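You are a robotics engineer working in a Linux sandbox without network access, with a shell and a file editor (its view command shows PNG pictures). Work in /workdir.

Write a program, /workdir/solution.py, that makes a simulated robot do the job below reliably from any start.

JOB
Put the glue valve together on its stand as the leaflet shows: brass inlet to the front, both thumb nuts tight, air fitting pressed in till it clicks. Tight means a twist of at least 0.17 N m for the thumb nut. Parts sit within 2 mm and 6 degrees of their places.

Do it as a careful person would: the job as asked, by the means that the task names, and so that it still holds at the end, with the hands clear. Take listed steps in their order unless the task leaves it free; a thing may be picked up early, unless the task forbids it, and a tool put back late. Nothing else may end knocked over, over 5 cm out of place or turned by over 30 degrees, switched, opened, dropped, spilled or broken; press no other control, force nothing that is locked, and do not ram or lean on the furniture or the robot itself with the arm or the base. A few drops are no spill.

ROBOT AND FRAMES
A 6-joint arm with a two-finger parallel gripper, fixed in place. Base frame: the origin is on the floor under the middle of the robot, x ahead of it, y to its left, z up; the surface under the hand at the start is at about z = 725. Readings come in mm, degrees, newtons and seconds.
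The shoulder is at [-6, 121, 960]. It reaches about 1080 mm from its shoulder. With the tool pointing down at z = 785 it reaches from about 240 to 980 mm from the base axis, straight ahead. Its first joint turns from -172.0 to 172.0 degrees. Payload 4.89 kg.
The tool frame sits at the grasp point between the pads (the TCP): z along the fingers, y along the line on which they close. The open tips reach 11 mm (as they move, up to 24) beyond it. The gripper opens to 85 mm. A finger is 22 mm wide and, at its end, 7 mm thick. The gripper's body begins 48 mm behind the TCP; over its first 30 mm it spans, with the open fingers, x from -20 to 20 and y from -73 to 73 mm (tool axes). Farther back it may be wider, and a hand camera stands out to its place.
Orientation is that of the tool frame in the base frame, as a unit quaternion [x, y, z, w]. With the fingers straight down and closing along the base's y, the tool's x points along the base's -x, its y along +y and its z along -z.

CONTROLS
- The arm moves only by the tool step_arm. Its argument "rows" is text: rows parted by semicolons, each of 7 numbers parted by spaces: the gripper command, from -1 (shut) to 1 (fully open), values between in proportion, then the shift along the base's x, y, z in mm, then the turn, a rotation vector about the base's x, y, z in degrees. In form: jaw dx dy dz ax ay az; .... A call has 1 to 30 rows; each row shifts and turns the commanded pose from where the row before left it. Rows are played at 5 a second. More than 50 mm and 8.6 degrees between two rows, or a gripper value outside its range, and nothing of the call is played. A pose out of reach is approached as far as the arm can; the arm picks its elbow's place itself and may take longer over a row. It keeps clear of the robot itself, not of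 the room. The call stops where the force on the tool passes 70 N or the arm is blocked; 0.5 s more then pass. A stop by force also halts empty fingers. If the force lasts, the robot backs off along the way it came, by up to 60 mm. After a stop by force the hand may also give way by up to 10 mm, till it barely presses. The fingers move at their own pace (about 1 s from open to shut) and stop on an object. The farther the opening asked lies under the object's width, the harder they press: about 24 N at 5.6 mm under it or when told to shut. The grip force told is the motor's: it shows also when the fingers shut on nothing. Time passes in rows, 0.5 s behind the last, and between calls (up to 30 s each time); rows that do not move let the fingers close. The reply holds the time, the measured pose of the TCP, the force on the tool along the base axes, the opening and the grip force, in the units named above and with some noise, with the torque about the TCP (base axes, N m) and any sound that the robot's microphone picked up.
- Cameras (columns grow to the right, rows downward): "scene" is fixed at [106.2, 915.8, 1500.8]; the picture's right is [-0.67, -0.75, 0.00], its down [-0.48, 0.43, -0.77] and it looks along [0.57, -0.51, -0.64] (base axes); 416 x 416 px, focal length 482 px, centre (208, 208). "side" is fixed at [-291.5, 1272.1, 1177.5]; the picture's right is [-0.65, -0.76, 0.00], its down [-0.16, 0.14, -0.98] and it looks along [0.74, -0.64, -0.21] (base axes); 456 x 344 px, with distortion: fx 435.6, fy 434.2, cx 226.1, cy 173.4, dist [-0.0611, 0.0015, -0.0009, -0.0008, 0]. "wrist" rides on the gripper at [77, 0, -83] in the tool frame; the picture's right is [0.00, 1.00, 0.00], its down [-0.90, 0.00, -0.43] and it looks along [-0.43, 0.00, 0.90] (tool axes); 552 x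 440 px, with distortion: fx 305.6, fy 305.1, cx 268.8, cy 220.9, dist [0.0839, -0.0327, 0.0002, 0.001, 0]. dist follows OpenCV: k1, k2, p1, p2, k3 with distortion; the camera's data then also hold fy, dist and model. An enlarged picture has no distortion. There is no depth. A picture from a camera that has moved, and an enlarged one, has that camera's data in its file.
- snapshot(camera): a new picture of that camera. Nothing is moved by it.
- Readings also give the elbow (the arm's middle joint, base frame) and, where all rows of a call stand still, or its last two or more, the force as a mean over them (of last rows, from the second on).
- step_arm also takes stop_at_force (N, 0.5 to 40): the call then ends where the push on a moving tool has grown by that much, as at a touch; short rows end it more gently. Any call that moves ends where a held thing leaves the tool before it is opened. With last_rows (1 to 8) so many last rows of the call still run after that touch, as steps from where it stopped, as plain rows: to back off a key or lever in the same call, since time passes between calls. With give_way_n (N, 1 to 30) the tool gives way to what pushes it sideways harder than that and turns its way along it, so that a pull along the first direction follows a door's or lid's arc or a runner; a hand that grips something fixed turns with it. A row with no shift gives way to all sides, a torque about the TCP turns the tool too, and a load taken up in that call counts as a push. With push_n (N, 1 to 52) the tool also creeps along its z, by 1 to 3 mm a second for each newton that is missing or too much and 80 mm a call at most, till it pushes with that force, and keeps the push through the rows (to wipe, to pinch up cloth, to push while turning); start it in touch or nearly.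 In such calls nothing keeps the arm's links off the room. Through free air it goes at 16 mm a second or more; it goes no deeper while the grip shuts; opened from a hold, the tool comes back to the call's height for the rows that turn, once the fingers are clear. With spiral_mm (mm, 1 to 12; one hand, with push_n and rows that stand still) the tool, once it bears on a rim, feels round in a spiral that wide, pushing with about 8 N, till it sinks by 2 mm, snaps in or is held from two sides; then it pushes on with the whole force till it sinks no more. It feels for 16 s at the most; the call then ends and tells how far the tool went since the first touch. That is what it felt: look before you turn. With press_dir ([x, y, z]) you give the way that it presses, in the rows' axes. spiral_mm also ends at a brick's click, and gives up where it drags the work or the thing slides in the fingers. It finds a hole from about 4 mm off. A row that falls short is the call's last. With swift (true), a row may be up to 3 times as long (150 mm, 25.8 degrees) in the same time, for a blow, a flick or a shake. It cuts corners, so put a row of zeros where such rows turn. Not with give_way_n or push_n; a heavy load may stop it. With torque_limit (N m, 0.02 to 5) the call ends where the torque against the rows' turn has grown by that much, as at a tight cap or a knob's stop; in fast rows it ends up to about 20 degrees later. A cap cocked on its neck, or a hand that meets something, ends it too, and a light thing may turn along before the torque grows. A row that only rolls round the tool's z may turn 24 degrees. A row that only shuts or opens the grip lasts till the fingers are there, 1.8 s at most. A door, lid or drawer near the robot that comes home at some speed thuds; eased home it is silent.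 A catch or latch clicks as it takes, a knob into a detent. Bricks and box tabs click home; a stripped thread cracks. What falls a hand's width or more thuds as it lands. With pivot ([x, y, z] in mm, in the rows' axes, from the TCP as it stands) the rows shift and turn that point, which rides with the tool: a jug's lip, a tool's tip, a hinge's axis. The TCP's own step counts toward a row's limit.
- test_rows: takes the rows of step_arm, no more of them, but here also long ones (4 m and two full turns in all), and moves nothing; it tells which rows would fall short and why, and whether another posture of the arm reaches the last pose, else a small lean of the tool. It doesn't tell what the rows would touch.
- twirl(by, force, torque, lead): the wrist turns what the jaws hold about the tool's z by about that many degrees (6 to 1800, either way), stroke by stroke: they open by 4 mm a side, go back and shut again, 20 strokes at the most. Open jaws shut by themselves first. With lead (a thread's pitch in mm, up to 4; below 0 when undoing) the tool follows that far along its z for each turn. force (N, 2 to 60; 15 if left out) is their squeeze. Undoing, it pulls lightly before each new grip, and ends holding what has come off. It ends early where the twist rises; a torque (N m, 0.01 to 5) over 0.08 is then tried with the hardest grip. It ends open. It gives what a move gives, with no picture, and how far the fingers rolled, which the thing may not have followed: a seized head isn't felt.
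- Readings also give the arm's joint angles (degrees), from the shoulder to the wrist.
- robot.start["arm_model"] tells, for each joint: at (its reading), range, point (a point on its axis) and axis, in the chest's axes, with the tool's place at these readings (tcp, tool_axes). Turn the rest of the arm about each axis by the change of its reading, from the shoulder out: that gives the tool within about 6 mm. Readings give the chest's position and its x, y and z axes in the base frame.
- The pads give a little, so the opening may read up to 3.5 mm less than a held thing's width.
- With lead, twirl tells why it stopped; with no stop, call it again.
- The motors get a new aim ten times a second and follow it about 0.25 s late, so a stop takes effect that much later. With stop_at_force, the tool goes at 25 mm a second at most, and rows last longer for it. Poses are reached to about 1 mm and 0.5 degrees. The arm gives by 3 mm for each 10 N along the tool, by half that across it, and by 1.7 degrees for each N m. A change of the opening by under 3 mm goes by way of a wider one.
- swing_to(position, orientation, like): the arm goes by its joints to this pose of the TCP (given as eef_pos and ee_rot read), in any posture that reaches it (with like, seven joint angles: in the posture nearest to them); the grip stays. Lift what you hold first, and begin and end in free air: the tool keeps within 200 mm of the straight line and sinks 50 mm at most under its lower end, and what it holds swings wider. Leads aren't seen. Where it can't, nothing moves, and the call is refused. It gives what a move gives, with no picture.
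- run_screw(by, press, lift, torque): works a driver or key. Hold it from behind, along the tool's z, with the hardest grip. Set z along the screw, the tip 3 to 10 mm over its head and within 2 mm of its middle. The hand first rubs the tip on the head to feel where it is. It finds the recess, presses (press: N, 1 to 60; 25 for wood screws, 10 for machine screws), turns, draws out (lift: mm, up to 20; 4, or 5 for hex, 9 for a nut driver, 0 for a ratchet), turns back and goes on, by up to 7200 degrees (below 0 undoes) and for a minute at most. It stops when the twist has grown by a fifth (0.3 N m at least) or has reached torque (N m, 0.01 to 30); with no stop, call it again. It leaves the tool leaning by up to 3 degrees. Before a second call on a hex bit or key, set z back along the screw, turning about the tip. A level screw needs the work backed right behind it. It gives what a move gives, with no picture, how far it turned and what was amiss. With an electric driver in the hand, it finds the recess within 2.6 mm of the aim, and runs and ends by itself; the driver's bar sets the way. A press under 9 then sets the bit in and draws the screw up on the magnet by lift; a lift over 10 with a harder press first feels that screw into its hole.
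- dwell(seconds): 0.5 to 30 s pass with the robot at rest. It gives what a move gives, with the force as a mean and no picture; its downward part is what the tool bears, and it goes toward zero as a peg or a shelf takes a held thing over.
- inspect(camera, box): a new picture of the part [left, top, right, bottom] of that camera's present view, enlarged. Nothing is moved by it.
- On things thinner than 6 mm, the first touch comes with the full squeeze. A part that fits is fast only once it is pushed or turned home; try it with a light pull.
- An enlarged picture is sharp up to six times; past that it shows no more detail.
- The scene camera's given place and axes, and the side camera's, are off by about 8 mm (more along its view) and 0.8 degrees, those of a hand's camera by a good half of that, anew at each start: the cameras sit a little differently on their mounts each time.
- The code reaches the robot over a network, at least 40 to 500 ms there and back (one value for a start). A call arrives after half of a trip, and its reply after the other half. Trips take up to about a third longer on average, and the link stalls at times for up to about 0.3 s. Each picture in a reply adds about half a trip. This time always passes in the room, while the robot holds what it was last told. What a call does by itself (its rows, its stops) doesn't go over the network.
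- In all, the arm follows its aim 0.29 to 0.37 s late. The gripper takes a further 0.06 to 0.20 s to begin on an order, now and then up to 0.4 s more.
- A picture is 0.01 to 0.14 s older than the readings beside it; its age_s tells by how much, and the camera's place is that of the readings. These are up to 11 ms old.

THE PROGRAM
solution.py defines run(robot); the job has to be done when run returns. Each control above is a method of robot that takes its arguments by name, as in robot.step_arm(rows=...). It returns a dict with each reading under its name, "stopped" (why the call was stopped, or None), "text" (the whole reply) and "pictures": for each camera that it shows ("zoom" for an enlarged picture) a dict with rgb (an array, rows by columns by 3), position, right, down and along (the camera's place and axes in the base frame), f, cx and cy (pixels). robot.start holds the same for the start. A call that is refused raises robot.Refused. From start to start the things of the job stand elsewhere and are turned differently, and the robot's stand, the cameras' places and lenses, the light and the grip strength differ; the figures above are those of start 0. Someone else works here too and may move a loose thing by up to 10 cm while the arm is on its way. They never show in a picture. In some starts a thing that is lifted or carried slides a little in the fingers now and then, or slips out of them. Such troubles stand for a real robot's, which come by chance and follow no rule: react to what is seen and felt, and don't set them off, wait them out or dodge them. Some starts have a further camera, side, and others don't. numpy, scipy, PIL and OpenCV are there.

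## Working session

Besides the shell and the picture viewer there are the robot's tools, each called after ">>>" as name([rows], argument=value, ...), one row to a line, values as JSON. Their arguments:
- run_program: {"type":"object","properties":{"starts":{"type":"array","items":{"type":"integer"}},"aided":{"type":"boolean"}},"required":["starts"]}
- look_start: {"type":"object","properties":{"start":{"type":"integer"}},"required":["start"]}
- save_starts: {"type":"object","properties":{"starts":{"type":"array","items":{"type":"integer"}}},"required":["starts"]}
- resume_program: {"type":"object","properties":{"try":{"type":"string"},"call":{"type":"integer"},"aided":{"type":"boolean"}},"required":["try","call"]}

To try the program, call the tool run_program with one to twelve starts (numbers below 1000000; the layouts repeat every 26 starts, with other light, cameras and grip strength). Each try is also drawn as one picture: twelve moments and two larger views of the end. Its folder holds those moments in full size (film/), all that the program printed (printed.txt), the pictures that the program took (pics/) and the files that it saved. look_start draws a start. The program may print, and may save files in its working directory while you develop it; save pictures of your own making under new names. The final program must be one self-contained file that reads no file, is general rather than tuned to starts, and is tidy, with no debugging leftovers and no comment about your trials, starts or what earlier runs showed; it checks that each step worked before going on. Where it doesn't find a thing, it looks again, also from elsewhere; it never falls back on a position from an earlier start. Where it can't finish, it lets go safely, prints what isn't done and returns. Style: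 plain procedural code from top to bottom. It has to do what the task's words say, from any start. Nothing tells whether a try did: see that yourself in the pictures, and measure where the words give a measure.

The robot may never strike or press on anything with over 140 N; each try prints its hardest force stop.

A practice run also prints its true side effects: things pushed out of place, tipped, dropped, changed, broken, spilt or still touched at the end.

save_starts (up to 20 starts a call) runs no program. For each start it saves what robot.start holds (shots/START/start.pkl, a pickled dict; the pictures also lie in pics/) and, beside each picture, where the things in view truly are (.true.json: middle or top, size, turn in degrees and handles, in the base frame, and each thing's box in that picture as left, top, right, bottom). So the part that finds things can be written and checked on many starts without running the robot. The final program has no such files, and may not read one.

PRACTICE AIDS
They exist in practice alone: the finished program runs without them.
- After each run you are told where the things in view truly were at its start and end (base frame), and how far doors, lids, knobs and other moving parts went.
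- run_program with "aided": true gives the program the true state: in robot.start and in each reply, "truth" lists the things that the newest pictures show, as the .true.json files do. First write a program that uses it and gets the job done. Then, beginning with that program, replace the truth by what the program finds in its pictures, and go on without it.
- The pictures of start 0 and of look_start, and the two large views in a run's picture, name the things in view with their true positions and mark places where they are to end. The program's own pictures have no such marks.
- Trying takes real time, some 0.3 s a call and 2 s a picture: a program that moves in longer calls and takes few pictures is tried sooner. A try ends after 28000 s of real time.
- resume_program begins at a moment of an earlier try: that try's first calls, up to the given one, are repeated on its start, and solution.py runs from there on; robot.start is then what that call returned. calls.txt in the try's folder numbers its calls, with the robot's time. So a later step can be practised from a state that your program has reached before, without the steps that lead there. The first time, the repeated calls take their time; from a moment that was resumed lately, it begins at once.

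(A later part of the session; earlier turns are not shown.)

>>> run_program(starts=[112,113,114,115,116,117,118,119,120,121,122,123])

```text
start 112: the program ran to its end; ended at 1159 s after 444 calls; force stops 0; side effects: none; picture: runs/039_start112/film.png
truly, at the start (base frame, mm): seat plate middle [596.0, 313.0, 730.0], turned 30.0 degrees; glue chamber middle [581.0, 547.0, 735.0], turned -88.0 degrees; gland plate middle [620.0, 402.0, 730.0], turned 173.0 degrees; air cylinder middle [756.0, 107.0, 736.0], turned -30.0 degrees; cylinder cover middle [481.0, 137.0, 730.0], turned 165.0 degrees; piston needle middle [934.0, 68.0, 734.0], turned 168.0 degrees; thumb nut middle [657.0, 642.0, 733.0], turned 95.0 degrees; thumb nut middle [509.0, 436.0, 733.0], turned 12.0 degrees; air fitting middle [760.0, 200.0, 774.0], turned 0.0 degrees
truly, at the end (base frame, mm): seat plate middle [720.0, 341.0, 766.0], turned 90.0 degrees; glue chamber middle [711.0, 340.0, 781.0], turned -90.0 degrees; gland plate middle [720.0, 340.0, 796.0], turned -90.0 degrees; air cylinder middle [720.0, 340.0, 812.0], turned 90.0 degrees; cylinder cover middle [720.0, 340.0, 828.0], turned -90.0 degrees; piston needle middle [720.0, 341.0, 791.0], turned -171.0 degrees; thumb nut middle [720.0, 314.0, 841.0], turned 29.0 degrees; thumb nut middle [720.0, 366.0, 841.0], turned -35.0 degrees; air fitting middle [720.0, 340.0, 842.0], turned 90.0 degrees; leaflet middle [919.0, 387.0, 858.0], turned -84.0 degrees
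Setback: the fingers did not close on the gland plate.
Setback: the air cylinder left the fingers.
The valve is put together.

start 113: the program ran to its end; ended at 1158 s after 422 calls; force stops 0; side effects: none; picture: runs/039_start113/film.png
truly, at the start (base frame, mm): seat plate middle [554.0, 184.0, 730.0], turned 162.0 degrees; glue chamber middle [714.0, 561.0, 735.0], turned 165.0 degrees; gland plate middle [613.0, 407.0, 730.0], turned -92.0 degrees; air cylinder middle [509.0, -32.0, 736.0], turned 105.0 degrees; cylinder cover middle [773.0, 160.0, 730.0], turned 82.0 degrees; piston needle middle [631.0, -13.0, 734.0], turned 70.0 degrees; thumb nut middle [622.0, 585.0, 733.0], turned 11.0 degrees; thumb nut middle [539.0, 512.0, 733.0], turned 14.0 degrees; air fitting middle [710.0, 150.0, 774.0], turned 0.0 degrees
truly, at the end (base frame, mm): seat plate middle [670.0, 290.0, 766.0], turned -90.0 degrees; glue chamber middle [661.0, 291.0, 781.0], turned -90.0 degrees; gland plate middle [670.0, 291.0, 796.0], turned -90.0 degrees; air cylinder middle [671.0, 291.0, 812.0], turned -90.0 degrees; cylinder cover middle [670.0, 290.0, 828.0], turned 90.0 degrees; piston needle middle [670.0, 290.0, 791.0], turned -176.0 degrees; thumb nut middle [670.0, 264.0, 841.0], turned -47.0 degrees; thumb nut middle [670.0, 316.0, 841.0], turned -51.0 degrees; air fitting middle [670.0, 290.0, 842.0], turned 86.0 degrees; leaflet middle [914.0, 320.0, 858.0], turned -89.0 degrees
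Setback: the fingers did not close on the seat plate.
The valve is put together.

start 114: the program ran to its end; ended at 1100 s after 451 calls; force stops 0; side effects: none; picture: runs/039_start114/film.png
truly, at the start (base frame, mm): seat plate middle [829.0, 394.0, 730.0], turned -13.0 degrees; glue chamber middle [921.0, 537.0, 735.0], turned 57.0 degrees; gland plate middle [534.0, 430.0, 730.0], turned 72.0 degrees; air cylinder middle [666.0, -74.0, 736.0], turned -31.0 degrees; cylinder cover middle [655.0, 106.0, 730.0], turned 80.0 degrees; piston needle middle [793.0, 323.0, 734.0], turned -6.0 degrees; thumb nut middle [744.0, 530.0, 733.0], turned 36.0 degrees; thumb nut middle [821.0, 481.0, 733.0], turned 3.0 degrees; air fitting middle [860.0, 100.0, 774.0], turned 0.0 degrees
truly, at the end (base frame, mm): seat plate middle [819.0, 239.0, 766.0], turned 90.0 degrees; glue chamber middle [811.0, 239.0, 781.0], turned -90.0 degrees; gland plate middle [819.0, 241.0, 796.0], turned 90.0 degrees; air cylinder middle [820.0, 241.0, 812.0], turned 90.0 degrees; cylinder cover middle [819.0, 240.0, 828.0], turned 90.0 degrees; piston needle middle [820.0, 240.0, 791.0], turned -145.0 degrees; thumb nut middle [820.0, 214.0, 841.0], turned -23.0 degrees; thumb nut middle [820.0, 266.0, 841.0], turned -35.0 degrees; air fitting middle [819.0, 240.0, 842.0], turned 90.0 degrees; leaflet middle [1047.0, 186.0, 858.0], turned -78.0 degrees
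The valve is put together.

start 115: the program ran to its end; ended at 1131 s after 467 calls; force stops 0; side effects: none; picture: runs/039_start115/film.png
truly, at the start (base frame, mm): seat plate middle [603.0, 407.0, 730.0], turned 139.0 degrees; glue chamber middle [579.0, 732.0, 735.0], turned -88.0 degrees; gland plate middle [844.0, 385.0, 730.0], turned 97.0 degrees; air cylinder middle [657.0, 272.0, 736.0], turned -43.0 degrees; cylinder cover middle [777.0, 145.0, 730.0], turned -34.0 degrees; piston needle middle [859.0, 21.0, 734.0], turned -35.0 degrees; thumb nut middle [826.0, 531.0, 733.0], turned -12.0 degrees; thumb nut middle [788.0, 472.0, 733.0], turned -17.0 degrees; air fitting middle [810.0, 250.0, 774.0], turned 0.0 degrees
truly, at the end (base frame, mm): seat plate middle [769.0, 389.0, 766.0], turned -90.0 degrees; glue chamber middle [762.0, 390.0, 781.0], turned -90.0 degrees; gland plate middle [770.0, 390.0, 796.0], turned 90.0 degrees; air cylinder middle [770.0, 390.0, 812.0], turned 90.0 degrees; cylinder cover middle [771.0, 390.0, 828.0], turned 90.0 degrees; piston needle middle [770.0, 390.0, 791.0], turned -167.0 degrees; thumb nut middle [770.0, 364.0, 841.0], turned -72.0 degrees; thumb nut middle [770.0, 416.0, 841.0], turned -147.0 degrees; air fitting middle [771.0, 390.0, 842.0], turned 86.0 degrees; leaflet middle [1032.0, 381.0, 858.0], turned -89.0 degrees
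Setback: the seat plate has moved.
The valve is put together.

start 116: the program ran to its end; ended at 1216 s after 451 calls; force stops 0; side effects: none; picture: runs/039_start116/film.png
truly, at the start (base frame, mm): seat plate middle [653.0, 313.0, 730.0], turned -61.0 degrees; glue chamber middle [739.0, 488.0, 735.0], turned -2.0 degrees; gland plate middle [752.0, 626.0, 730.0], turned -178.0 degrees; air cylinder middle [862.0, 285.0, 736.0], turned -59.0 degrees; cylinder cover middle [619.0, 192.0, 730.0], turned 172.0 degrees; piston needle middle [824.0, 126.0, 734.0], turned 32.0 degrees; thumb nut middle [587.0, 634.0, 733.0], turned 92.0 degrees; thumb nut middle [669.0, 577.0, 733.0], turned 49.0 degrees; air fitting middle [810.0, 200.0, 774.0], turned 0.0 degrees
truly, at the end (base frame, mm): seat plate middle [770.0, 340.0, 766.0], turned 90.0 degrees; glue chamber middle [761.0, 340.0, 781.0], turned -90.0 degrees; gland plate middle [770.0, 340.0, 796.0], turned -90.0 degrees; air cylinder middle [770.0, 340.0, 812.0], turned -90.0 degrees; cylinder cover middle [770.0, 340.0, 828.0], turned -90.0 degrees; piston needle middle [770.0, 340.0, 791.0], turned -168.0 degrees; thumb nut middle [770.0, 314.0, 841.0], turned 40.0 degrees; thumb nut middle [770.0, 366.0, 841.0], turned 10.0 degrees; air fitting middle [770.0, 340.0, 842.0], turned 90.0 degrees; leaflet middle [1042.0, 296.0, 858.0], turned -89.0 degrees
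Setback: the air cylinder left the fingers.
The valve is put together.

start 117: the program ran to its end; ended at 1187 s after 447 calls; force stops 0; side effects: none; picture: runs/039_start117/film.png
truly, at the start (base frame, mm): seat plate middle [638.0, 264.0, 730.0], turned -24.0 degrees; glue chamber middle [914.0, 429.0, 735.0], turned 117.0 degrees; gland plate middle [653.0, 386.0, 730.0], turned 141.0 degrees; air cylinder middle [873.0, 42.0, 736.0], turned -63.0 degrees; cylinder cover middle [521.0, 235.0, 730.0], turned 150.0 degrees; piston needle middle [948.0, 322.0, 735.0], turned 178.0 degrees; thumb nut middle [663.0, 611.0, 733.0], turned -29.0 degrees; thumb nut middle [725.0, 447.0, 733.0], turned 110.0 degrees; air fitting middle [860.0, 200.0, 774.0], turned 0.0 degrees
truly, at the end (base frame, mm): seat plate middle [821.0, 340.0, 766.0], turned 90.0 degrees; glue chamber middle [811.0, 340.0, 781.0], turned -90.0 degrees; gland plate middle [820.0, 341.0, 796.0], turned -90.0 degrees; air cylinder middle [821.0, 340.0, 812.0], turned 90.0 degrees; cylinder cover middle [819.0, 340.0, 828.0], turned -90.0 degrees; piston needle middle [821.0, 340.0, 791.0], turned -12.0 degrees; thumb nut middle [820.0, 314.0, 841.0], turned -88.0 degrees; thumb nut middle [820.0, 366.0, 841.0], turned 69.0 degrees; air fitting middle [819.0, 340.0, 842.0], turned 90.0 degrees; leaflet middle [1082.0, 321.0, 858.0], turned -88.0 degrees
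Setback: the glue chamber left the fingers.
The valve is put together.

start 118: the program ran to its end; ended at 1330 s after 589 calls; force stops 0; side effects: none; picture: runs/039_start118/film.png
truly, at the start (base frame, mm): seat plate middle [523.0, 482.0, 730.0], turned -138.0 degrees; glue chamber middle [749.0, 576.0, 735.0], turned -113.0 degrees; gland plate middle [671.0, 559.0, 730.0], turned -94.0 degrees; air cylinder middle [441.0, 356.0, 736.0], turned -8.0 degrees; cylinder cover middle [781.0, 272.0, 730.0], turned -29.0 degrees; piston needle middle [781.0, 142.0, 734.0], turned -72.0 degrees; thumb nut middle [592.0, 633.0, 733.0], turned -38.0 degrees; thumb nut middle [541.0, 590.0, 733.0], turned -33.0 degrees; air fitting middle [710.0, 200.0, 774.0], turned 0.0 degrees
truly, at the end (base frame, mm): seat plate middle [670.0, 340.0, 766.0], turned -90.0 degrees; glue chamber middle [661.0, 340.0, 781.0], turned -90.0 degrees; gland plate middle [670.0, 341.0, 796.0], turned -90.0 degrees; air cylinder middle [670.0, 340.0, 812.0], turned 90.0 degrees; cylinder cover middle [671.0, 340.0, 828.0], turned -90.0 degrees; piston needle middle [670.0, 340.0, 791.0], turned -80.0 degrees; thumb nut middle [670.0, 314.0, 841.0], turned -99.0 degrees; thumb nut middle [670.0, 366.0, 841.0], turned -87.0 degrees; air fitting middle [671.0, 340.0, 842.0], turned 103.0 degrees; leaflet middle [940.0, 327.0, 858.0], turned -91.0 degrees
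Setback: the gland plate left the fingers.
Setback: the piston needle left the fingers.
Setback: the piston needle left the fingers.
Setback: the piston needle left the fingers.
The valve is put together.

start 119: the program ran to its end; ended at 1174 s after 426 calls; force stops 0; side effects: none; picture: runs/039_start119/film.png
truly, at the start (base frame, mm): seat plate middle [774.0, 441.0, 730.0], turned 102.0 degrees; glue chamber middle [567.0, 344.0, 735.0], turned -129.0 degrees; gland plate middle [657.0, 690.0, 730.0], turned 106.0 degrees; air cylinder middle [619.0, 220.0, 736.0], turned -178.0 degrees; cylinder cover middle [801.0, 279.0, 730.0], turned -77.0 degrees; piston needle middle [615.0, 141.0, 734.0], turned 170.0 degrees; thumb nut middle [587.0, 484.0, 733.0], turned -28.0 degrees; thumb nut middle [655.0, 474.0, 733.0], turned 75.0 degrees; air fitting middle [760.0, 150.0, 774.0], turned 0.0 degrees
truly, at the end (base frame, mm): seat plate middle [721.0, 290.0, 766.0], turned 90.0 degrees; glue chamber middle [711.0, 291.0, 781.0], turned -90.0 degrees; gland plate middle [720.0, 291.0, 796.0], turned 90.0 degrees; air cylinder middle [720.0, 289.0, 812.0], turned -90.0 degrees; cylinder cover middle [719.0, 289.0, 828.0], turned -90.0 degrees; piston needle middle [720.0, 290.0, 791.0], turned -180.0 degrees; thumb nut middle [720.0, 316.0, 841.0], turned -81.0 degrees; thumb nut middle [720.0, 264.0, 841.0], turned 30.0 degrees; air fitting middle [719.0, 289.0, 842.0], turned 86.0 degrees; leaflet middle [973.0, 354.0, 858.0], turned -93.0 degrees
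Setback: the seat plate has moved.
The valve is put together.

start 120: the program ran to its end; ended at 982 s after 404 calls; force stops 0; side effects: none; picture: runs/039_start120/film.png
truly, at the start (base frame, mm): seat plate middle [526.0, 325.0, 730.0], turned -27.0 degrees; glue chamber middle [660.0, 419.0, 735.0], turned -115.0 degrees; gland plate middle [717.0, 593.0, 730.0], turned 123.0 degrees; air cylinder middle [572.0, 142.0, 736.0], turned -114.0 degrees; cylinder cover middle [651.0, 1.0, 730.0], turned -114.0 degrees; piston needle middle [729.0, 51.0, 734.0], turned -63.0 degrees; thumb nut middle [577.0, 622.0, 733.0], turned 7.0 degrees; thumb nut middle [576.0, 460.0, 733.0], turned 47.0 degrees; air fitting middle [710.0, 150.0, 774.0], turned 0.0 degrees
truly, at the end (base frame, mm): seat plate middle [670.0, 291.0, 766.0], turned 90.0 degrees; glue chamber middle [661.0, 291.0, 781.0], turned -90.0 degrees; gland plate middle [670.0, 290.0, 796.0], turned 90.0 degrees; air cylinder middle [670.0, 290.0, 812.0], turned -90.0 degrees; cylinder cover middle [669.0, 289.0, 828.0], turned -90.0 degrees; piston needle middle [670.0, 290.0, 791.0], turned 178.0 degrees; thumb nut middle [670.0, 316.0, 841.0], turned -49.0 degrees; thumb nut middle [670.0, 264.0, 841.0], turned 5.0 degrees; air fitting middle [669.0, 289.0, 842.0], turned 83.0 degrees; leaflet middle [924.0, 329.0, 858.0], turned -92.0 degrees
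The valve is put together.

start 121: the program ran to its end; ended at 1217 s after 481 calls; force stops 0; side effects: none; picture: runs/039_start121/film.png
truly, at the start (base frame, mm): seat plate middle [658.0, 322.0, 730.0], turned -85.0 degrees; glue chamber middle [918.0, 376.0, 735.0], turned 137.0 degrees; gland plate middle [666.0, 499.0, 730.0], turned 41.0 degrees; air cylinder middle [921.0, 186.0, 736.0], turned 50.0 degrees; cylinder cover middle [708.0, 155.0, 730.0], turned 167.0 degrees; piston needle middle [816.0, 468.0, 751.0], turned 158.0 degrees; thumb nut middle [893.0, 618.0, 733.0], turned 177.0 degrees; thumb nut middle [679.0, 580.0, 733.0], turned 122.0 degrees; air fitting middle [860.0, 250.0, 774.0], turned 0.0 degrees
truly, at the end (base frame, mm): seat plate middle [821.0, 391.0, 766.0], turned -90.0 degrees; glue chamber middle [811.0, 391.0, 781.0], turned -90.0 degrees; gland plate middle [820.0, 391.0, 796.0], turned 90.0 degrees; air cylinder middle [819.0, 391.0, 812.0], turned 90.0 degrees; cylinder cover middle [819.0, 390.0, 828.0], turned -90.0 degrees; piston needle middle [820.0, 391.0, 791.0], turned -124.0 degrees; thumb nut middle [820.0, 364.0, 841.0], turned 135.0 degrees; thumb nut middle [820.0, 416.0, 841.0], turned 67.0 degrees; air fitting middle [819.0, 390.0, 842.0], turned 75.0 degrees; leaflet middle [1091.0, 403.0, 858.0], turned -89.0 degrees
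The valve is put together.

start 122: the program ran to its end; ended at 1036 s after 376 calls; force stops 0; side effects: none; picture: runs/039_start122/film.png
truly, at the start (base frame, mm): seat plate middle [796.0, 389.0, 730.0], turned 80.0 degrees; glue chamber middle [466.0, 431.0, 735.0], turned -99.0 degrees; gland plate middle [747.0, 553.0, 730.0], turned -47.0 degrees; air cylinder middle [757.0, 285.0, 736.0], turned -71.0 degrees; cylinder cover middle [429.0, 159.0, 730.0], turned -132.0 degrees; piston needle middle [552.0, 337.0, 734.0], turned -20.0 degrees; thumb nut middle [671.0, 614.0, 733.0], turned 7.0 degrees; thumb nut middle [591.0, 487.0, 733.0], turned -25.0 degrees; air fitting middle [710.0, 200.0, 774.0], turned 0.0 degrees
truly, at the end (base frame, mm): seat plate middle [670.0, 341.0, 766.0], turned 90.0 degrees; glue chamber middle [662.0, 341.0, 781.0], turned -90.0 degrees; gland plate middle [670.0, 341.0, 796.0], turned 90.0 degrees; air cylinder middle [670.0, 340.0, 812.0], turned 90.0 degrees; cylinder cover middle [670.0, 340.0, 828.0], turned -90.0 degrees; piston needle middle [670.0, 341.0, 791.0], turned -169.0 degrees; thumb nut middle [670.0, 366.0, 841.0], turned -38.0 degrees; thumb nut middle [670.0, 314.0, 841.0], turned -64.0 degrees; air fitting middle [670.0, 340.0, 842.0], turned 86.0 degrees; leaflet middle [945.0, 309.0, 858.0], turned -90.0 degrees
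The valve is put together.

start 123: the program ran to its end; ended at 1226 s after 462 calls; force stops 0; side effects: none; picture: runs/039_start123/film.png
truly, at the start (base frame, mm): seat plate middle [825.0, 326.0, 730.0], turned -3.0 degrees; glue chamber middle [857.0, 660.0, 735.0], turned 141.0 degrees; gland plate middle [751.0, 562.0, 730.0], turned -32.0 degrees; air cylinder middle [568.0, 215.0, 736.0], turned 67.0 degrees; cylinder cover middle [562.0, 419.0, 730.0], turned -72.0 degrees; piston needle middle [671.0, 338.0, 740.0], turned 112.0 degrees; thumb nut middle [553.0, 625.0, 733.0], turned -11.0 degrees; thumb nut middle [675.0, 635.0, 733.0], turned -30.0 degrees; air fitting middle [760.0, 250.0, 774.0], turned 0.0 degrees
truly, at the end (base frame, mm): seat plate middle [720.0, 391.0, 766.0], turned 90.0 degrees; glue chamber middle [711.0, 390.0, 781.0], turned -90.0 degrees; gland plate middle [720.0, 391.0, 796.0], turned 90.0 degrees; air cylinder middle [721.0, 391.0, 812.0], turned 90.0 degrees; cylinder cover middle [719.0, 390.0, 828.0], turned -90.0 degrees; piston needle middle [720.0, 391.0, 791.0], turned 140.0 degrees; thumb nut middle [720.0, 364.0, 841.0], turned -68.0 degrees; thumb nut middle [720.0, 416.0, 841.0], turned -85.0 degrees; air fitting middle [719.0, 390.0, 842.0], turned 75.0 degrees; leaflet middle [989.0, 390.0, 858.0], turned -90.0 degrees
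The valve is put together.
```

View /workdir/runs/039_start118/film.png

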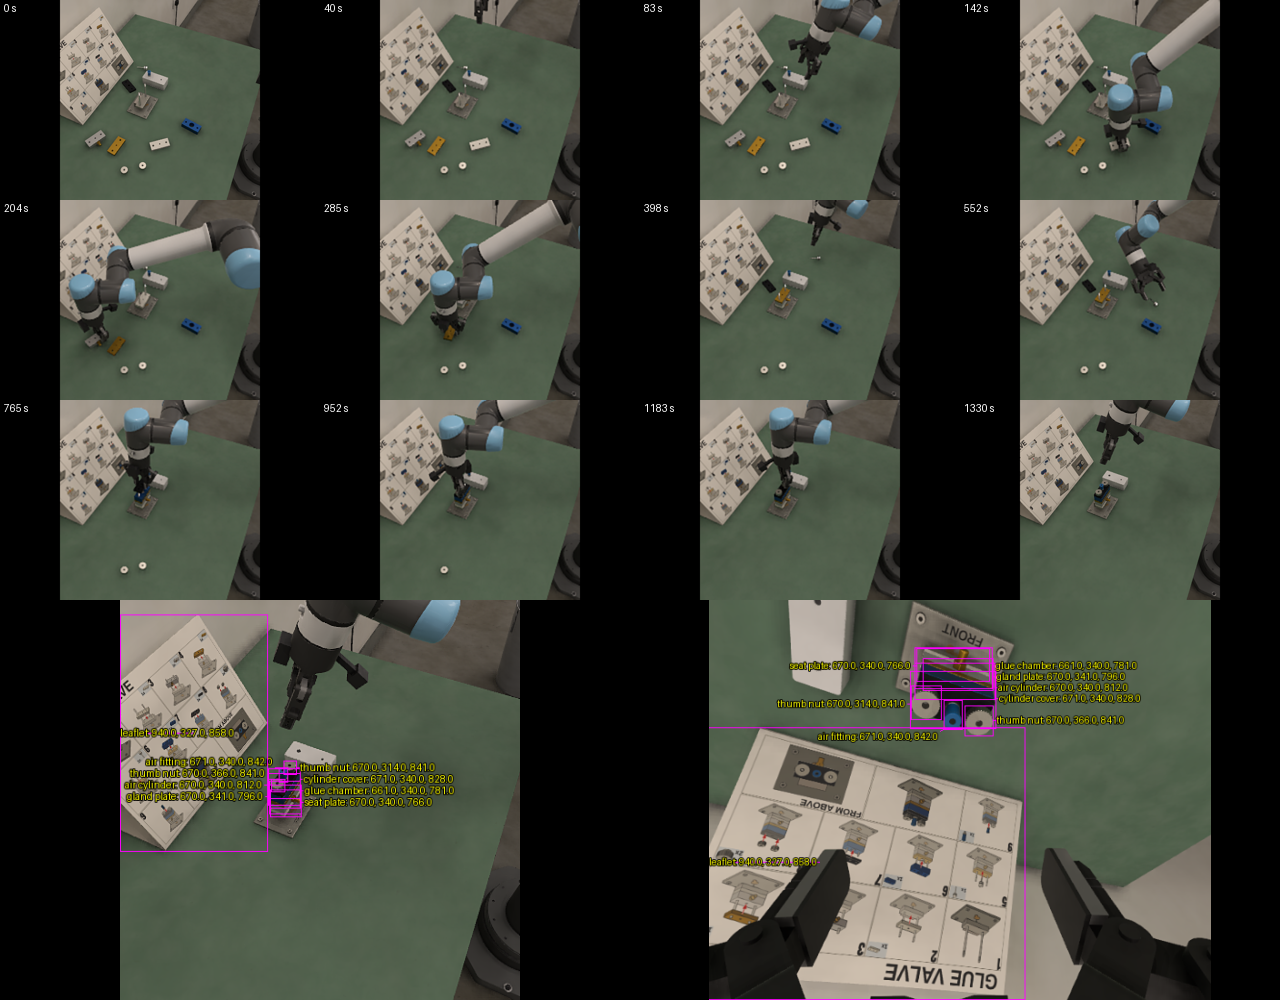

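```bash
cd /workdir && cp solution.py bak/solution_039.py; grep twirl runs/038_start104/log.txt | cut -c1-520; echo; ls runs/039_start112 runs/039_start112/pics | head -30; sed -n 95,125p runs/039_start113/calls.txt | cut -c1-200; cat runs/039_start113/printed.txt
```

```text
      #362 twirl 1x d[0. 0. 0.] {'by': 1800, 'force': 15, 'torque': 0.185, 'lead': 1} -> [670.0, 415.9, 870.1] F[0.4, -0.1, 0.4] T[0.06, 0.0, 0.02] gap37.5 g0.0  mean force: [-0.09, -0.3, 0.09] | fingers rolled: 940.0 | strokes: 6
      #363 twirl 1x d[0. 0. 0.] {'by': 1800, 'force': 15, 'torque': 0.185, 'lead': 1} -> [669.9, 416.5, 869.5] F[0.0, 1.0, 0.4] T[0.0, -0.03, 0.02] gap37.5 g0.0  mean force: [0.22, 0.15, -0.12] | fingers rolled: 900.0 | strokes: 6
      #364 twirl 1x d[0. 0. 0.] {'by': 1800, 'force': 15, 'torque': 0.185, 'lead': 1} -> [669.7, 416.0, 869.1] F[-0.4, 0.8, -0.3] T[-0.01, 0.0, 0.0] gap37.5 g0.1 STOP the twist at the wrist rose to the torque asked for mean force: [0.03, -0.12, -0.1] | fingers rolled: 181.0 | strokes: 4 | stopped: the twist at the wrist rose to the torque asked for
      #365 twirl 1x d[0. 0. 0.] {'by': 90, 'force': 60, 'torque': 0.27, 'lead': 1} -> [669.7, 416.0, 869.1] F[-0.3, -0.9, -0.2] T[-0.03, -0.01, 0.02] gap37.5 g0.1 STOP the twist at the wrist rose to the torque asked for mean force: [0.06, -0.01, -0.08] | fingers rolled: 0.0 | strokes: 2 | stopped: the twist at the wrist rose to the torque asked for
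      #402 twirl 1x d[0. 0. 0.] {'by': 1800, 'force': 15, 'torque': 0.185, 'lead': 1} -> [669.8, 364.2, 868.8] F[-0.6, -0.1, 0.2] T[-0.01, 0.0, 0.01] gap37.2 g0.1  mean force: [0.15, 0.12, -0.07] | fingers rolled: 930.0 | strokes: 6
      #403 twirl 1x d[0. 0. 0.] {'by': 1800, 'force': 15, 'torque': 0.185, 'lead': 1} -> [669.7, 363.8, 867.2] F[0.7, 0.8, 0.4] T[0.01, 0.0, -0.01] gap37.2 g0.1  mean force: [0.01, -0.05, -0.08] | fingers rolled: 900.0 | strokes: 6
      #404 twirl 1x d[0. 0. 0.] {'by': 1800, 'force': 15, 'torque': 0.185, 'lead': 1} -> [670.0, 363.9, 867.2] F[0.1, 0.6, -0.4] T[0.0, -0.01, 0.04] gap37.2 g0.0 STOP the twist at the wrist rose to the torque asked for mean force: [-0.14, 0.0, -0.28] | fingers rolled: 225.0 | strokes: 4 | stopped: the twist at the wrist rose to the torque asked for
      #405 twirl 1x d[0. 0. 0.] {'by': 90, 'force': 60, 'torque': 0.27, 'lead': 1} -> [670.0, 363.9, 867.4] F[-0.5, -0.5, 1.1] T[-0.01, -0.01, -0.04] gap37.2 g0.1 STOP the twist at the wrist rose to the torque asked for mean force: [-0.2, -0.11, -0.23] | fingers rolled: 0.0 | strokes: 2 | stopped: the twist at the wrist rose to the torque asked for
      #415 twirl 1x d[0. 0. 0.] {'by': 1800, 'force': 15, 'torque': 0.185, 'lead': 1} -> [669.8, 416.0, 863.1] F[0.1, -0.6, -0.4] T[-0.02, 0.02, -0.01] gap37.5 g0.1 STOP the twist at the wrist rose to the torque asked for mean force: [0.14, -0.17, 0.01] | fingers rolled: 0.0 | strokes: 2 | stopped: the twist at the wrist rose to the torque asked for
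      #416 twirl 1x d[0. 0. 0.] {'by': 90, 'force': 60, 'torque': 0.27, 'lead': 1} -> [669.7, 416.0, 863.2] F[0.5, -0.4, -0.2] T[0.0, 0.01, 0.03] gap37.5 g0.0 STOP the twist at the wrist rose to the torque asked for mean force: [-0.26, -0.03, -0.33] | fingers rolled: 0.0 | strokes: 2 | stopped: the twist at the wrist rose to the torque asked for

runs/039_start112:
calls.txt
film
film.png
pics
printed.txt
solution.py

runs/039_start112/pics:
000_scene.json
000_scene.png
000_side.json
000_side.png
000_wrist.json
000_wrist.png
005_zoom.json
005_zoom.png
008_zoom.json
008_zoom.png
012_zoom.json
012_zoom.png
016_zoom.json
016_zoom.png
019_zoom.json
019_zoom.png
023_zoom.json
023_zoom.png
027_zoom.json
027_zoom.png
030_zoom.json
95 170.0 s step_arm
96 172.4 s step_arm
97 174.4 s step_arm
98 175.6 s step_arm
99 175.9 s inspect
100 177.9 s step_arm
101 179.0 s step_arm
102 179.3 s inspect
103 183.5 s step_arm
104 184.6 s step_arm
105 184.9 s inspect
106 187.8 s step_arm
107 189.0 s step_arm
108 189.3 s inspect
109 191.6 s step_arm
110 193.8 s step_arm
111 194.9 s step_arm
112 195.3 s inspect
113 196.8 s step_arm
114 200.1 s step_arm
115 202.1 s step_arm
116 204.4 s step_arm
117 206.8 s step_arm
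118 210.6 s step_arm
119 211.9 s step_arm
120 213.1 s step_arm
121 213.4 s inspect
122 215.4 s step_arm
123 216.8 s step_arm
124 219.9 s step_arm
125 225.9 s step_arm
Setback: the fingers did not close on the seat plate.
The valve is put together.
```

```bash
cd /workdir && ls runs/039_start113/pics | grep png | sed -n 25,36p | tr '\n' ' '; echo; ls runs/039_start112/pics | grep png | sed -n 28,52p | tr '\n' ' '; cat mont.py
```

```text
082_zoom.png 086_zoom.png 090_zoom.png 093_zoom.png 097_zoom.png 101_zoom.png 104_zoom.png 109_zoom.png 121_zoom.png 125_zoom.png 128_zoom.png 132_zoom.png 
092_zoom.png 096_zoom.png 100_zoom.png 103_zoom.png 108_zoom.png 117_zoom.png 131_zoom.png 134_zoom.png 137_zoom.png 142_zoom.png 154_zoom.png 166_zoom.png 170_zoom.png 173_zoom.png 177_zoom.png 187_zoom.png 190_zoom.png 194_zoom.png 197_zoom.png 201_zoom.png 211_zoom.png 225_zoom.png 228_zoom.png 231_zoom.png 236_zoom.png import sys
from PIL import Image
out,cols,scale=sys.argv[1],int(sys.argv[2]),float(sys.argv[3])
ims=[Image.open(f).convert('RGB') for f in sys.argv[4:]]
ims=[i.resize((int(i.width*scale),int(i.height*scale)),Image.LANCZOS) for i in ims]
W=max(i.width for i in ims);H=max(i.height for i in ims)
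M=Image.new('RGB',(W*cols,H*((len(ims)+cols-1)//cols)))
for i,im in enumerate(ims): M.paste(im,(i%cols*W,i//cols*H))
M.save(out)
```

```bash
cd /workdir && A=runs/039_start113/pics; B=runs/039_start112/pics; python3 mont.py pics/a.png 4 .45 $A/{104,109,121,125}_zoom.png $B/{173,177,187,190}_zoom.png
```

```text
(no output)
```

View /workdir/pics/a.png

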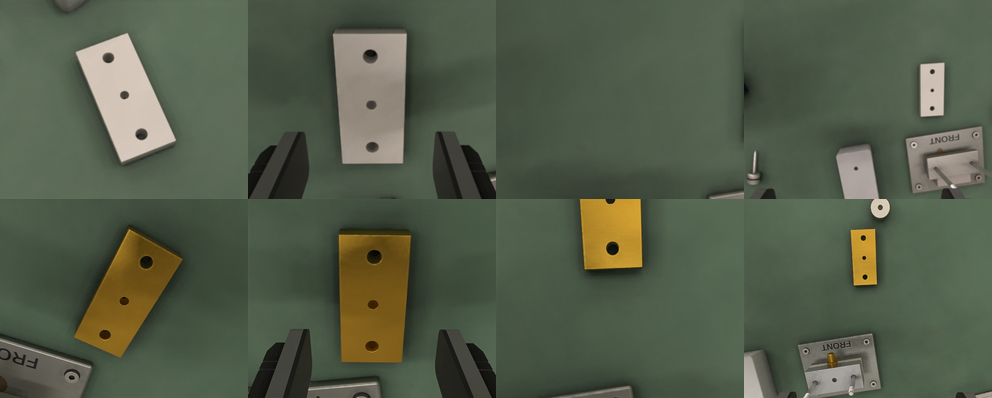

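>>> run_program(starts=[124,125,20391,48207,77314,130555,264818,391026,455873,602449,738112,915640])

```text
start 124: the program ran to its end; ended at 1008 s after 413 calls; force stops 0; side effects: none; picture: runs/040_start124/film.png
truly, at the start (base frame, mm): seat plate middle [526.0, 450.0, 730.0], turned 49.0 degrees; glue chamber middle [716.0, 613.0, 735.0], turned -74.0 degrees; gland plate middle [723.0, 361.0, 730.0], turned 72.0 degrees; air cylinder middle [717.0, 7.0, 736.0], turned -33.0 degrees; cylinder cover middle [595.0, 244.0, 730.0], turned -84.0 degrees; piston needle middle [513.0, 252.0, 734.0], turned -123.0 degrees; thumb nut middle [699.0, 514.0, 733.0], turned -64.0 degrees; thumb nut middle [678.0, 432.0, 733.0], turned 1.0 degrees; air fitting middle [760.0, 100.0, 774.0], turned 0.0 degrees
truly, at the end (base frame, mm): seat plate middle [720.0, 241.0, 766.0], turned 90.0 degrees; glue chamber middle [711.0, 241.0, 781.0], turned -90.0 degrees; gland plate middle [720.0, 241.0, 796.0], turned -90.0 degrees; air cylinder middle [719.0, 239.0, 812.0], turned 90.0 degrees; cylinder cover middle [720.0, 240.0, 828.0], turned -90.0 degrees; piston needle middle [720.0, 240.0, 791.0], turned -179.0 degrees; thumb nut middle [720.0, 266.0, 841.0], turned -107.0 degrees; thumb nut middle [720.0, 214.0, 841.0], turned -48.0 degrees; air fitting middle [720.0, 240.0, 842.0], turned 90.0 degrees; leaflet middle [975.0, 289.0, 858.0], turned -87.0 degrees
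Setback: the seat plate has moved.
The valve is put together.

start 125: the program ran to its end; ended at 1432 s after 576 calls; force stops 0; side effects: none; picture: runs/040_start125/film.png
truly, at the start (base frame, mm): seat plate middle [537.0, 658.0, 730.0], turned 42.0 degrees; glue chamber middle [656.0, 429.0, 735.0], turned 81.0 degrees; gland plate middle [789.0, 406.0, 730.0], turned -50.0 degrees; air cylinder middle [818.0, 49.0, 736.0], turned 135.0 degrees; cylinder cover middle [543.0, 423.0, 730.0], turned -93.0 degrees; piston needle middle [579.0, 203.0, 734.0], turned -172.0 degrees; thumb nut middle [736.0, 551.0, 733.0], turned 40.0 degrees; thumb nut middle [529.0, 549.0, 733.0], turned 18.0 degrees; air fitting middle [760.0, 200.0, 774.0], turned 0.0 degrees
truly, at the end (base frame, mm): seat plate middle [720.0, 340.0, 766.0], turned 90.0 degrees; glue chamber middle [712.0, 339.0, 781.0], turned -90.0 degrees; gland plate middle [720.0, 340.0, 796.0], turned 90.0 degrees; air cylinder middle [720.0, 341.0, 812.0], turned -91.0 degrees; cylinder cover middle [721.0, 341.0, 828.0], turned -90.0 degrees; piston needle middle [720.0, 340.0, 791.0], turned 98.0 degrees; thumb nut middle [720.0, 314.0, 841.0], turned -149.0 degrees; thumb nut middle [720.0, 366.0, 841.0], turned -28.0 degrees; air fitting middle [721.0, 341.0, 842.0], turned 90.0 degrees; leaflet middle [960.0, 477.0, 858.0], turned -90.0 degrees
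Setback: the glue chamber left the fingers.
Setback: the piston needle left the fingers.
Setback: the air cylinder left the fingers.
Setback: the second thumb nut left the fingers.
Setback: the second thumb nut left the fingers.
The valve is put together.

start 20391: the program ran to its end; ended at 1137 s after 473 calls; force stops 0; side effects: none; picture: runs/040_start20391/film.png
truly, at the start (base frame, mm): seat plate middle [547.0, 302.0, 730.0], turned -3.0 degrees; glue chamber middle [799.0, 751.0, 735.0], turned 173.0 degrees; gland plate middle [793.0, 584.0, 730.0], turned 53.0 degrees; air cylinder middle [829.0, 283.0, 736.0], turned 91.0 degrees; cylinder cover middle [592.0, 433.0, 730.0], turned -139.0 degrees; piston needle middle [821.0, 496.0, 734.0], turned 166.0 degrees; thumb nut middle [599.0, 662.0, 733.0], turned -3.0 degrees; thumb nut middle [663.0, 617.0, 733.0], turned -146.0 degrees; air fitting middle [760.0, 300.0, 774.0], turned 0.0 degrees
truly, at the end (base frame, mm): seat plate middle [720.0, 440.0, 766.0], turned 90.0 degrees; glue chamber middle [711.0, 440.0, 781.0], turned -90.0 degrees; gland plate middle [719.0, 440.0, 796.0], turned 90.0 degrees; air cylinder middle [720.0, 439.0, 812.0], turned 90.0 degrees; cylinder cover middle [720.0, 439.0, 828.0], turned -90.0 degrees; piston needle middle [720.0, 440.0, 791.0], turned 168.0 degrees; thumb nut middle [720.0, 466.0, 841.0], turned -49.0 degrees; thumb nut middle [720.0, 414.0, 841.0], turned 165.0 degrees; air fitting middle [720.0, 439.0, 842.0], turned 75.0 degrees; leaflet middle [993.0, 489.0, 858.0], turned -90.0 degrees
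The valve is put together.

start 48207: the program ran to its end; ended at 1085 s after 449 calls; force stops 0; side effects: none; picture: runs/040_start48207/film.png
truly, at the start (base frame, mm): seat plate middle [771.0, 408.0, 730.0], turned 168.0 degrees; glue chamber middle [725.0, 584.0, 735.0], turned 132.0 degrees; gland plate middle [516.0, 836.0, 730.0], turned 112.0 degrees; air cylinder middle [752.0, 224.0, 736.0], turned 23.0 degrees; cylinder cover middle [424.0, 353.0, 730.0], turned 86.0 degrees; piston needle middle [638.0, 214.0, 734.0], turned 128.0 degrees; thumb nut middle [553.0, 757.0, 733.0], turned 18.0 degrees; thumb nut middle [520.0, 571.0, 733.0], turned 47.0 degrees; air fitting middle [710.0, 300.0, 774.0], turned 0.0 degrees
truly, at the end (base frame, mm): seat plate middle [670.0, 440.0, 766.0], turned 90.0 degrees; glue chamber middle [661.0, 441.0, 781.0], turned -90.0 degrees; gland plate middle [670.0, 440.0, 796.0], turned 90.0 degrees; air cylinder middle [670.0, 441.0, 812.0], turned 90.0 degrees; cylinder cover middle [670.0, 441.0, 828.0], turned 90.0 degrees; piston needle middle [670.0, 440.0, 791.0], turned -169.0 degrees; thumb nut middle [670.0, 414.0, 841.0], turned -41.0 degrees; thumb nut middle [670.0, 466.0, 841.0], turned -2.0 degrees; air fitting middle [670.0, 441.0, 842.0], turned 75.0 degrees; leaflet middle [933.0, 395.0, 858.0], turned -88.0 degrees
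The valve is put together.

start 77314: the program ran to its end; ended at 1043 s after 424 calls; force stops 0; side effects: none; picture: runs/040_start77314/film.png
truly, at the start (base frame, mm): seat plate middle [526.0, 325.0, 730.0], turned -27.0 degrees; glue chamber middle [660.0, 419.0, 735.0], turned -115.0 degrees; gland plate middle [717.0, 593.0, 730.0], turned 123.0 degrees; air cylinder middle [572.0, 142.0, 736.0], turned -114.0 degrees; cylinder cover middle [651.0, 1.0, 730.0], turned -114.0 degrees; piston needle middle [729.0, 51.0, 734.0], turned -63.0 degrees; thumb nut middle [577.0, 622.0, 733.0], turned 7.0 degrees; thumb nut middle [576.0, 460.0, 733.0], turned 47.0 degrees; air fitting middle [710.0, 150.0, 774.0], turned 0.0 degrees
truly, at the end (base frame, mm): seat plate middle [670.0, 290.0, 766.0], turned 90.0 degrees; glue chamber middle [661.0, 291.0, 781.0], turned -90.0 degrees; gland plate middle [670.0, 291.0, 796.0], turned 90.0 degrees; air cylinder middle [670.0, 290.0, 812.0], turned -90.0 degrees; cylinder cover middle [670.0, 290.0, 828.0], turned -90.0 degrees; piston needle middle [670.0, 290.0, 791.0], turned -180.0 degrees; thumb nut middle [670.0, 316.0, 841.0], turned -56.0 degrees; thumb nut middle [670.0, 264.0, 841.0], turned -3.0 degrees; air fitting middle [670.0, 290.0, 842.0], turned 90.0 degrees; leaflet middle [924.0, 329.0, 858.0], turned -92.0 degrees
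The valve is put together.

start 130555: the program ran to its end; ended at 992 s after 391 calls; force stops 0; side effects: none; picture: runs/040_start130555/film.png
truly, at the start (base frame, mm): seat plate middle [554.0, 184.0, 730.0], turned 162.0 degrees; glue chamber middle [714.0, 561.0, 735.0], turned 165.0 degrees; gland plate middle [613.0, 407.0, 730.0], turned -92.0 degrees; air cylinder middle [509.0, -32.0, 736.0], turned 105.0 degrees; cylinder cover middle [773.0, 160.0, 730.0], turned 82.0 degrees; piston needle middle [631.0, -13.0, 734.0], turned 70.0 degrees; thumb nut middle [622.0, 585.0, 733.0], turned 11.0 degrees; thumb nut middle [539.0, 512.0, 733.0], turned 14.0 degrees; air fitting middle [710.0, 150.0, 774.0], turned 0.0 degrees
truly, at the end (base frame, mm): seat plate middle [669.0, 291.0, 766.0], turned -90.0 degrees; glue chamber middle [660.0, 290.0, 781.0], turned -90.0 degrees; gland plate middle [670.0, 291.0, 796.0], turned -90.0 degrees; air cylinder middle [670.0, 290.0, 812.0], turned -90.0 degrees; cylinder cover middle [669.0, 291.0, 828.0], turned 90.0 degrees; piston needle middle [670.0, 291.0, 791.0], turned -177.0 degrees; thumb nut middle [670.0, 264.0, 841.0], turned -40.0 degrees; thumb nut middle [670.0, 316.0, 841.0], turned -50.0 degrees; air fitting middle [669.0, 291.0, 842.0], turned 90.0 degrees; leaflet middle [914.0, 320.0, 858.0], turned -89.0 degrees
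The valve is put together.

start 264818: the program ran to its end; ended at 1110 s after 416 calls; force stops 0; side effects: none; picture: runs/040_start264818/film.png
truly, at the start (base frame, mm): seat plate middle [596.0, 313.0, 730.0], turned 30.0 degrees; glue chamber middle [581.0, 547.0, 735.0], turned -88.0 degrees; gland plate middle [620.0, 402.0, 730.0], turned 173.0 degrees; air cylinder middle [756.0, 107.0, 736.0], turned -30.0 degrees; cylinder cover middle [481.0, 137.0, 730.0], turned 165.0 degrees; piston needle middle [934.0, 68.0, 734.0], turned 168.0 degrees; thumb nut middle [657.0, 642.0, 733.0], turned 95.0 degrees; thumb nut middle [509.0, 436.0, 733.0], turned 12.0 degrees; air fitting middle [760.0, 200.0, 774.0], turned 0.0 degrees
truly, at the end (base frame, mm): seat plate middle [720.0, 341.0, 766.0], turned 90.0 degrees; glue chamber middle [711.0, 341.0, 781.0], turned -90.0 degrees; gland plate middle [720.0, 341.0, 796.0], turned -90.0 degrees; air cylinder middle [719.0, 340.0, 812.0], turned 90.0 degrees; cylinder cover middle [719.0, 340.0, 828.0], turned -90.0 degrees; piston needle middle [720.0, 341.0, 791.0], turned 171.0 degrees; thumb nut middle [720.0, 314.0, 841.0], turned 45.0 degrees; thumb nut middle [720.0, 366.0, 841.0], turned -37.0 degrees; air fitting middle [719.0, 340.0, 842.0], turned 90.0 degrees; leaflet middle [919.0, 387.0, 858.0], turned -84.0 degrees
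The valve is put together.

start 391026: the program ran to its end; ended at 1059 s after 419 calls; force stops 0; side effects: none; picture: runs/040_start391026/film.png
truly, at the start (base frame, mm): seat plate middle [653.0, 313.0, 730.0], turned -61.0 degrees; glue chamber middle [739.0, 488.0, 735.0], turned -2.0 degrees; gland plate middle [752.0, 626.0, 730.0], turned -178.0 degrees; air cylinder middle [862.0, 285.0, 736.0], turned -59.0 degrees; cylinder cover middle [619.0, 192.0, 730.0], turned 172.0 degrees; piston needle middle [824.0, 126.0, 734.0], turned 32.0 degrees; thumb nut middle [587.0, 634.0, 733.0], turned 92.0 degrees; thumb nut middle [669.0, 577.0, 733.0], turned 49.0 degrees; air fitting middle [810.0, 200.0, 774.0], turned 0.0 degrees
truly, at the end (base frame, mm): seat plate middle [770.0, 341.0, 766.0], turned -90.0 degrees; glue chamber middle [761.0, 340.0, 781.0], turned -90.0 degrees; gland plate middle [770.0, 340.0, 796.0], turned -90.0 degrees; air cylinder middle [770.0, 339.0, 812.0], turned 90.0 degrees; cylinder cover middle [770.0, 340.0, 828.0], turned -90.0 degrees; piston needle middle [770.0, 340.0, 791.0], turned -178.0 degrees; thumb nut middle [770.0, 314.0, 841.0], turned 33.0 degrees; thumb nut middle [770.0, 366.0, 841.0], turned 0.0 degrees; air fitting middle [770.0, 340.0, 842.0], turned 103.0 degrees; leaflet middle [1042.0, 296.0, 858.0], turned -89.0 degrees
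Setback: the seat plate left the fingers.
Setback: the second thumb nut left the fingers.
The valve is put together.

start 455873: the program ran to its end; ended at 1147 s after 449 calls; force stops 0; side effects: none; picture: runs/040_start455873/film.png
truly, at the start (base frame, mm): seat plate middle [774.0, 441.0, 730.0], turned 102.0 degrees; glue chamber middle [567.0, 344.0, 735.0], turned -129.0 degrees; gland plate middle [657.0, 690.0, 730.0], turned 106.0 degrees; air cylinder middle [619.0, 220.0, 736.0], turned -178.0 degrees; cylinder cover middle [801.0, 279.0, 730.0], turned -77.0 degrees; piston needle middle [615.0, 141.0, 734.0], turned 170.0 degrees; thumb nut middle [587.0, 484.0, 733.0], turned -28.0 degrees; thumb nut middle [655.0, 474.0, 733.0], turned 75.0 degrees; air fitting middle [760.0, 150.0, 774.0], turned 0.0 degrees
truly, at the end (base frame, mm): seat plate middle [720.0, 290.0, 766.0], turned 90.0 degrees; glue chamber middle [711.0, 290.0, 781.0], turned -90.0 degrees; gland plate middle [719.0, 290.0, 796.0], turned 90.0 degrees; air cylinder middle [719.0, 289.0, 812.0], turned -90.0 degrees; cylinder cover middle [719.0, 289.0, 828.0], turned -90.0 degrees; thumb nut middle [720.0, 316.0, 841.0], turned -84.0 degrees; thumb nut middle [720.0, 264.0, 841.0], turned 29.0 degrees; air fitting middle [719.0, 289.0, 842.0], turned 86.0 degrees; leaflet middle [973.0, 354.0, 858.0], turned -93.0 degrees
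Setback: the piston needle has moved.
The valve is put together.

start 602449: the program ran to its end; ended at 1186 s after 475 calls; force stops 0; side effects: none; picture: runs/040_start602449/film.png
truly, at the start (base frame, mm): seat plate middle [771.0, 408.0, 730.0], turned 168.0 degrees; glue chamber middle [725.0, 584.0, 735.0], turned 132.0 degrees; gland plate middle [516.0, 836.0, 730.0], turned 112.0 degrees; air cylinder middle [752.0, 224.0, 736.0], turned 23.0 degrees; cylinder cover middle [424.0, 353.0, 730.0], turned 86.0 degrees; piston needle middle [638.0, 214.0, 734.0], turned 128.0 degrees; thumb nut middle [553.0, 757.0, 733.0], turned 18.0 degrees; thumb nut middle [520.0, 571.0, 733.0], turned 47.0 degrees; air fitting middle [710.0, 300.0, 774.0], turned 0.0 degrees
truly, at the end (base frame, mm): seat plate middle [671.0, 441.0, 766.0], turned 90.0 degrees; glue chamber middle [662.0, 441.0, 781.0], turned -90.0 degrees; gland plate middle [670.0, 441.0, 796.0], turned 90.0 degrees; air cylinder middle [671.0, 441.0, 812.0], turned 90.0 degrees; cylinder cover middle [671.0, 441.0, 828.0], turned 90.0 degrees; piston needle middle [670.0, 441.0, 791.0], turned 169.0 degrees; thumb nut middle [670.0, 414.0, 841.0], turned -30.0 degrees; thumb nut middle [670.0, 466.0, 841.0], turned -1.0 degrees; air fitting middle [671.0, 441.0, 842.0], turned 75.0 degrees; leaflet middle [933.0, 395.0, 858.0], turned -88.0 degrees
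The valve is put together.

start 738112: the program ran to its end; ended at 1234 s after 509 calls; force stops 0; side effects: none; picture: runs/040_start738112/film.png
truly, at the start (base frame, mm): seat plate middle [678.0, 690.0, 730.0], turned -19.0 degrees; glue chamber middle [792.0, 403.0, 735.0], turned -48.0 degrees; gland plate middle [727.0, 182.0, 730.0], turned 41.0 degrees; air cylinder middle [995.0, 19.0, 736.0], turned 176.0 degrees; cylinder cover middle [751.0, 63.0, 730.0], turned -22.0 degrees; piston needle middle [883.0, 60.0, 734.0], turned -31.0 degrees; thumb nut middle [622.0, 507.0, 733.0], turned 7.0 degrees; thumb nut middle [755.0, 520.0, 733.0], turned -140.0 degrees; air fitting middle [860.0, 150.0, 774.0], turned 0.0 degrees
truly, at the end (base frame, mm): seat plate middle [820.0, 290.0, 766.0], turned 90.0 degrees; glue chamber middle [811.0, 291.0, 781.0], turned -90.0 degrees; gland plate middle [821.0, 291.0, 796.0], turned 90.0 degrees; air cylinder middle [821.0, 289.0, 812.0], turned -90.0 degrees; cylinder cover middle [819.0, 289.0, 828.0], turned 90.0 degrees; piston needle middle [820.0, 290.0, 791.0], turned 177.0 degrees; thumb nut middle [820.0, 316.0, 841.0], turned -29.0 degrees; thumb nut middle [820.0, 264.0, 841.0], turned 175.0 degrees; air fitting middle [819.0, 289.0, 842.0], turned 78.0 degrees; leaflet middle [1059.0, 390.0, 858.0], turned -94.0 degrees
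Setback: the seat plate left the fingers.
Setback: the seat plate left the fingers.
Setback: the seat plate left the fingers.
Setback: the cylinder cover has moved.
The valve is put together.

start 915640: the program ran to its end; ended at 1445 s after 538 calls; force stops 0; side effects: none; picture: runs/040_start915640/film.png
truly, at the start (base frame, mm): seat plate middle [678.0, 690.0, 730.0], turned -19.0 degrees; glue chamber middle [792.0, 403.0, 735.0], turned -48.0 degrees; gland plate middle [727.0, 182.0, 730.0], turned 41.0 degrees; air cylinder middle [995.0, 19.0, 736.0], turned 176.0 degrees; cylinder cover middle [751.0, 63.0, 730.0], turned -22.0 degrees; piston needle middle [883.0, 60.0, 734.0], turned -31.0 degrees; thumb nut middle [622.0, 507.0, 733.0], turned 7.0 degrees; thumb nut middle [755.0, 520.0, 733.0], turned -140.0 degrees; air fitting middle [860.0, 150.0, 774.0], turned 0.0 degrees
truly, at the end (base frame, mm): seat plate middle [821.0, 291.0, 766.0], turned 90.0 degrees; glue chamber middle [811.0, 290.0, 781.0], turned -90.0 degrees; gland plate middle [820.0, 291.0, 796.0], turned 90.0 degrees; air cylinder middle [820.0, 291.0, 812.0], turned 90.0 degrees; cylinder cover middle [820.0, 291.0, 828.0], turned 90.0 degrees; piston needle middle [820.0, 291.0, 791.0], turned -144.0 degrees; thumb nut middle [820.0, 316.0, 841.0], turned -33.0 degrees; thumb nut middle [820.0, 264.0, 841.0], turned 175.0 degrees; air fitting middle [820.0, 291.0, 842.0], turned 90.0 degrees; leaflet middle [1060.0, 391.0, 858.0], turned -94.0 degrees
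Setback: the seat plate left the fingers.
Setback: the piston needle has moved.
Setback: the air cylinder left the fingers.
Setback: the air cylinder left the fingers.
The valve is put together.
```

```bash
cd /workdir && A=runs/040_start455873/pics; F=$(ls $A/*.png | sed -n '44,67p'); echo $F | sed "s#$A/##g"; python3 mont.py pics/a.png 6 .36 $F
```

```text
200_zoom.png 212_zoom.png 216_zoom.png 219_zoom.png 223_zoom.png 228_zoom.png 231_zoom.png 234_zoom.png 237_zoom.png 242_zoom.png 253_zoom.png 266_zoom.png 269_zoom.png 272_zoom.png 276_zoom.png 286_zoom.png 298_zoom.png 301_zoom.png 304_zoom.png 307_zoom.png 318_zoom.png 326_zoom.png 330_zoom.png 334_zoom.png
```

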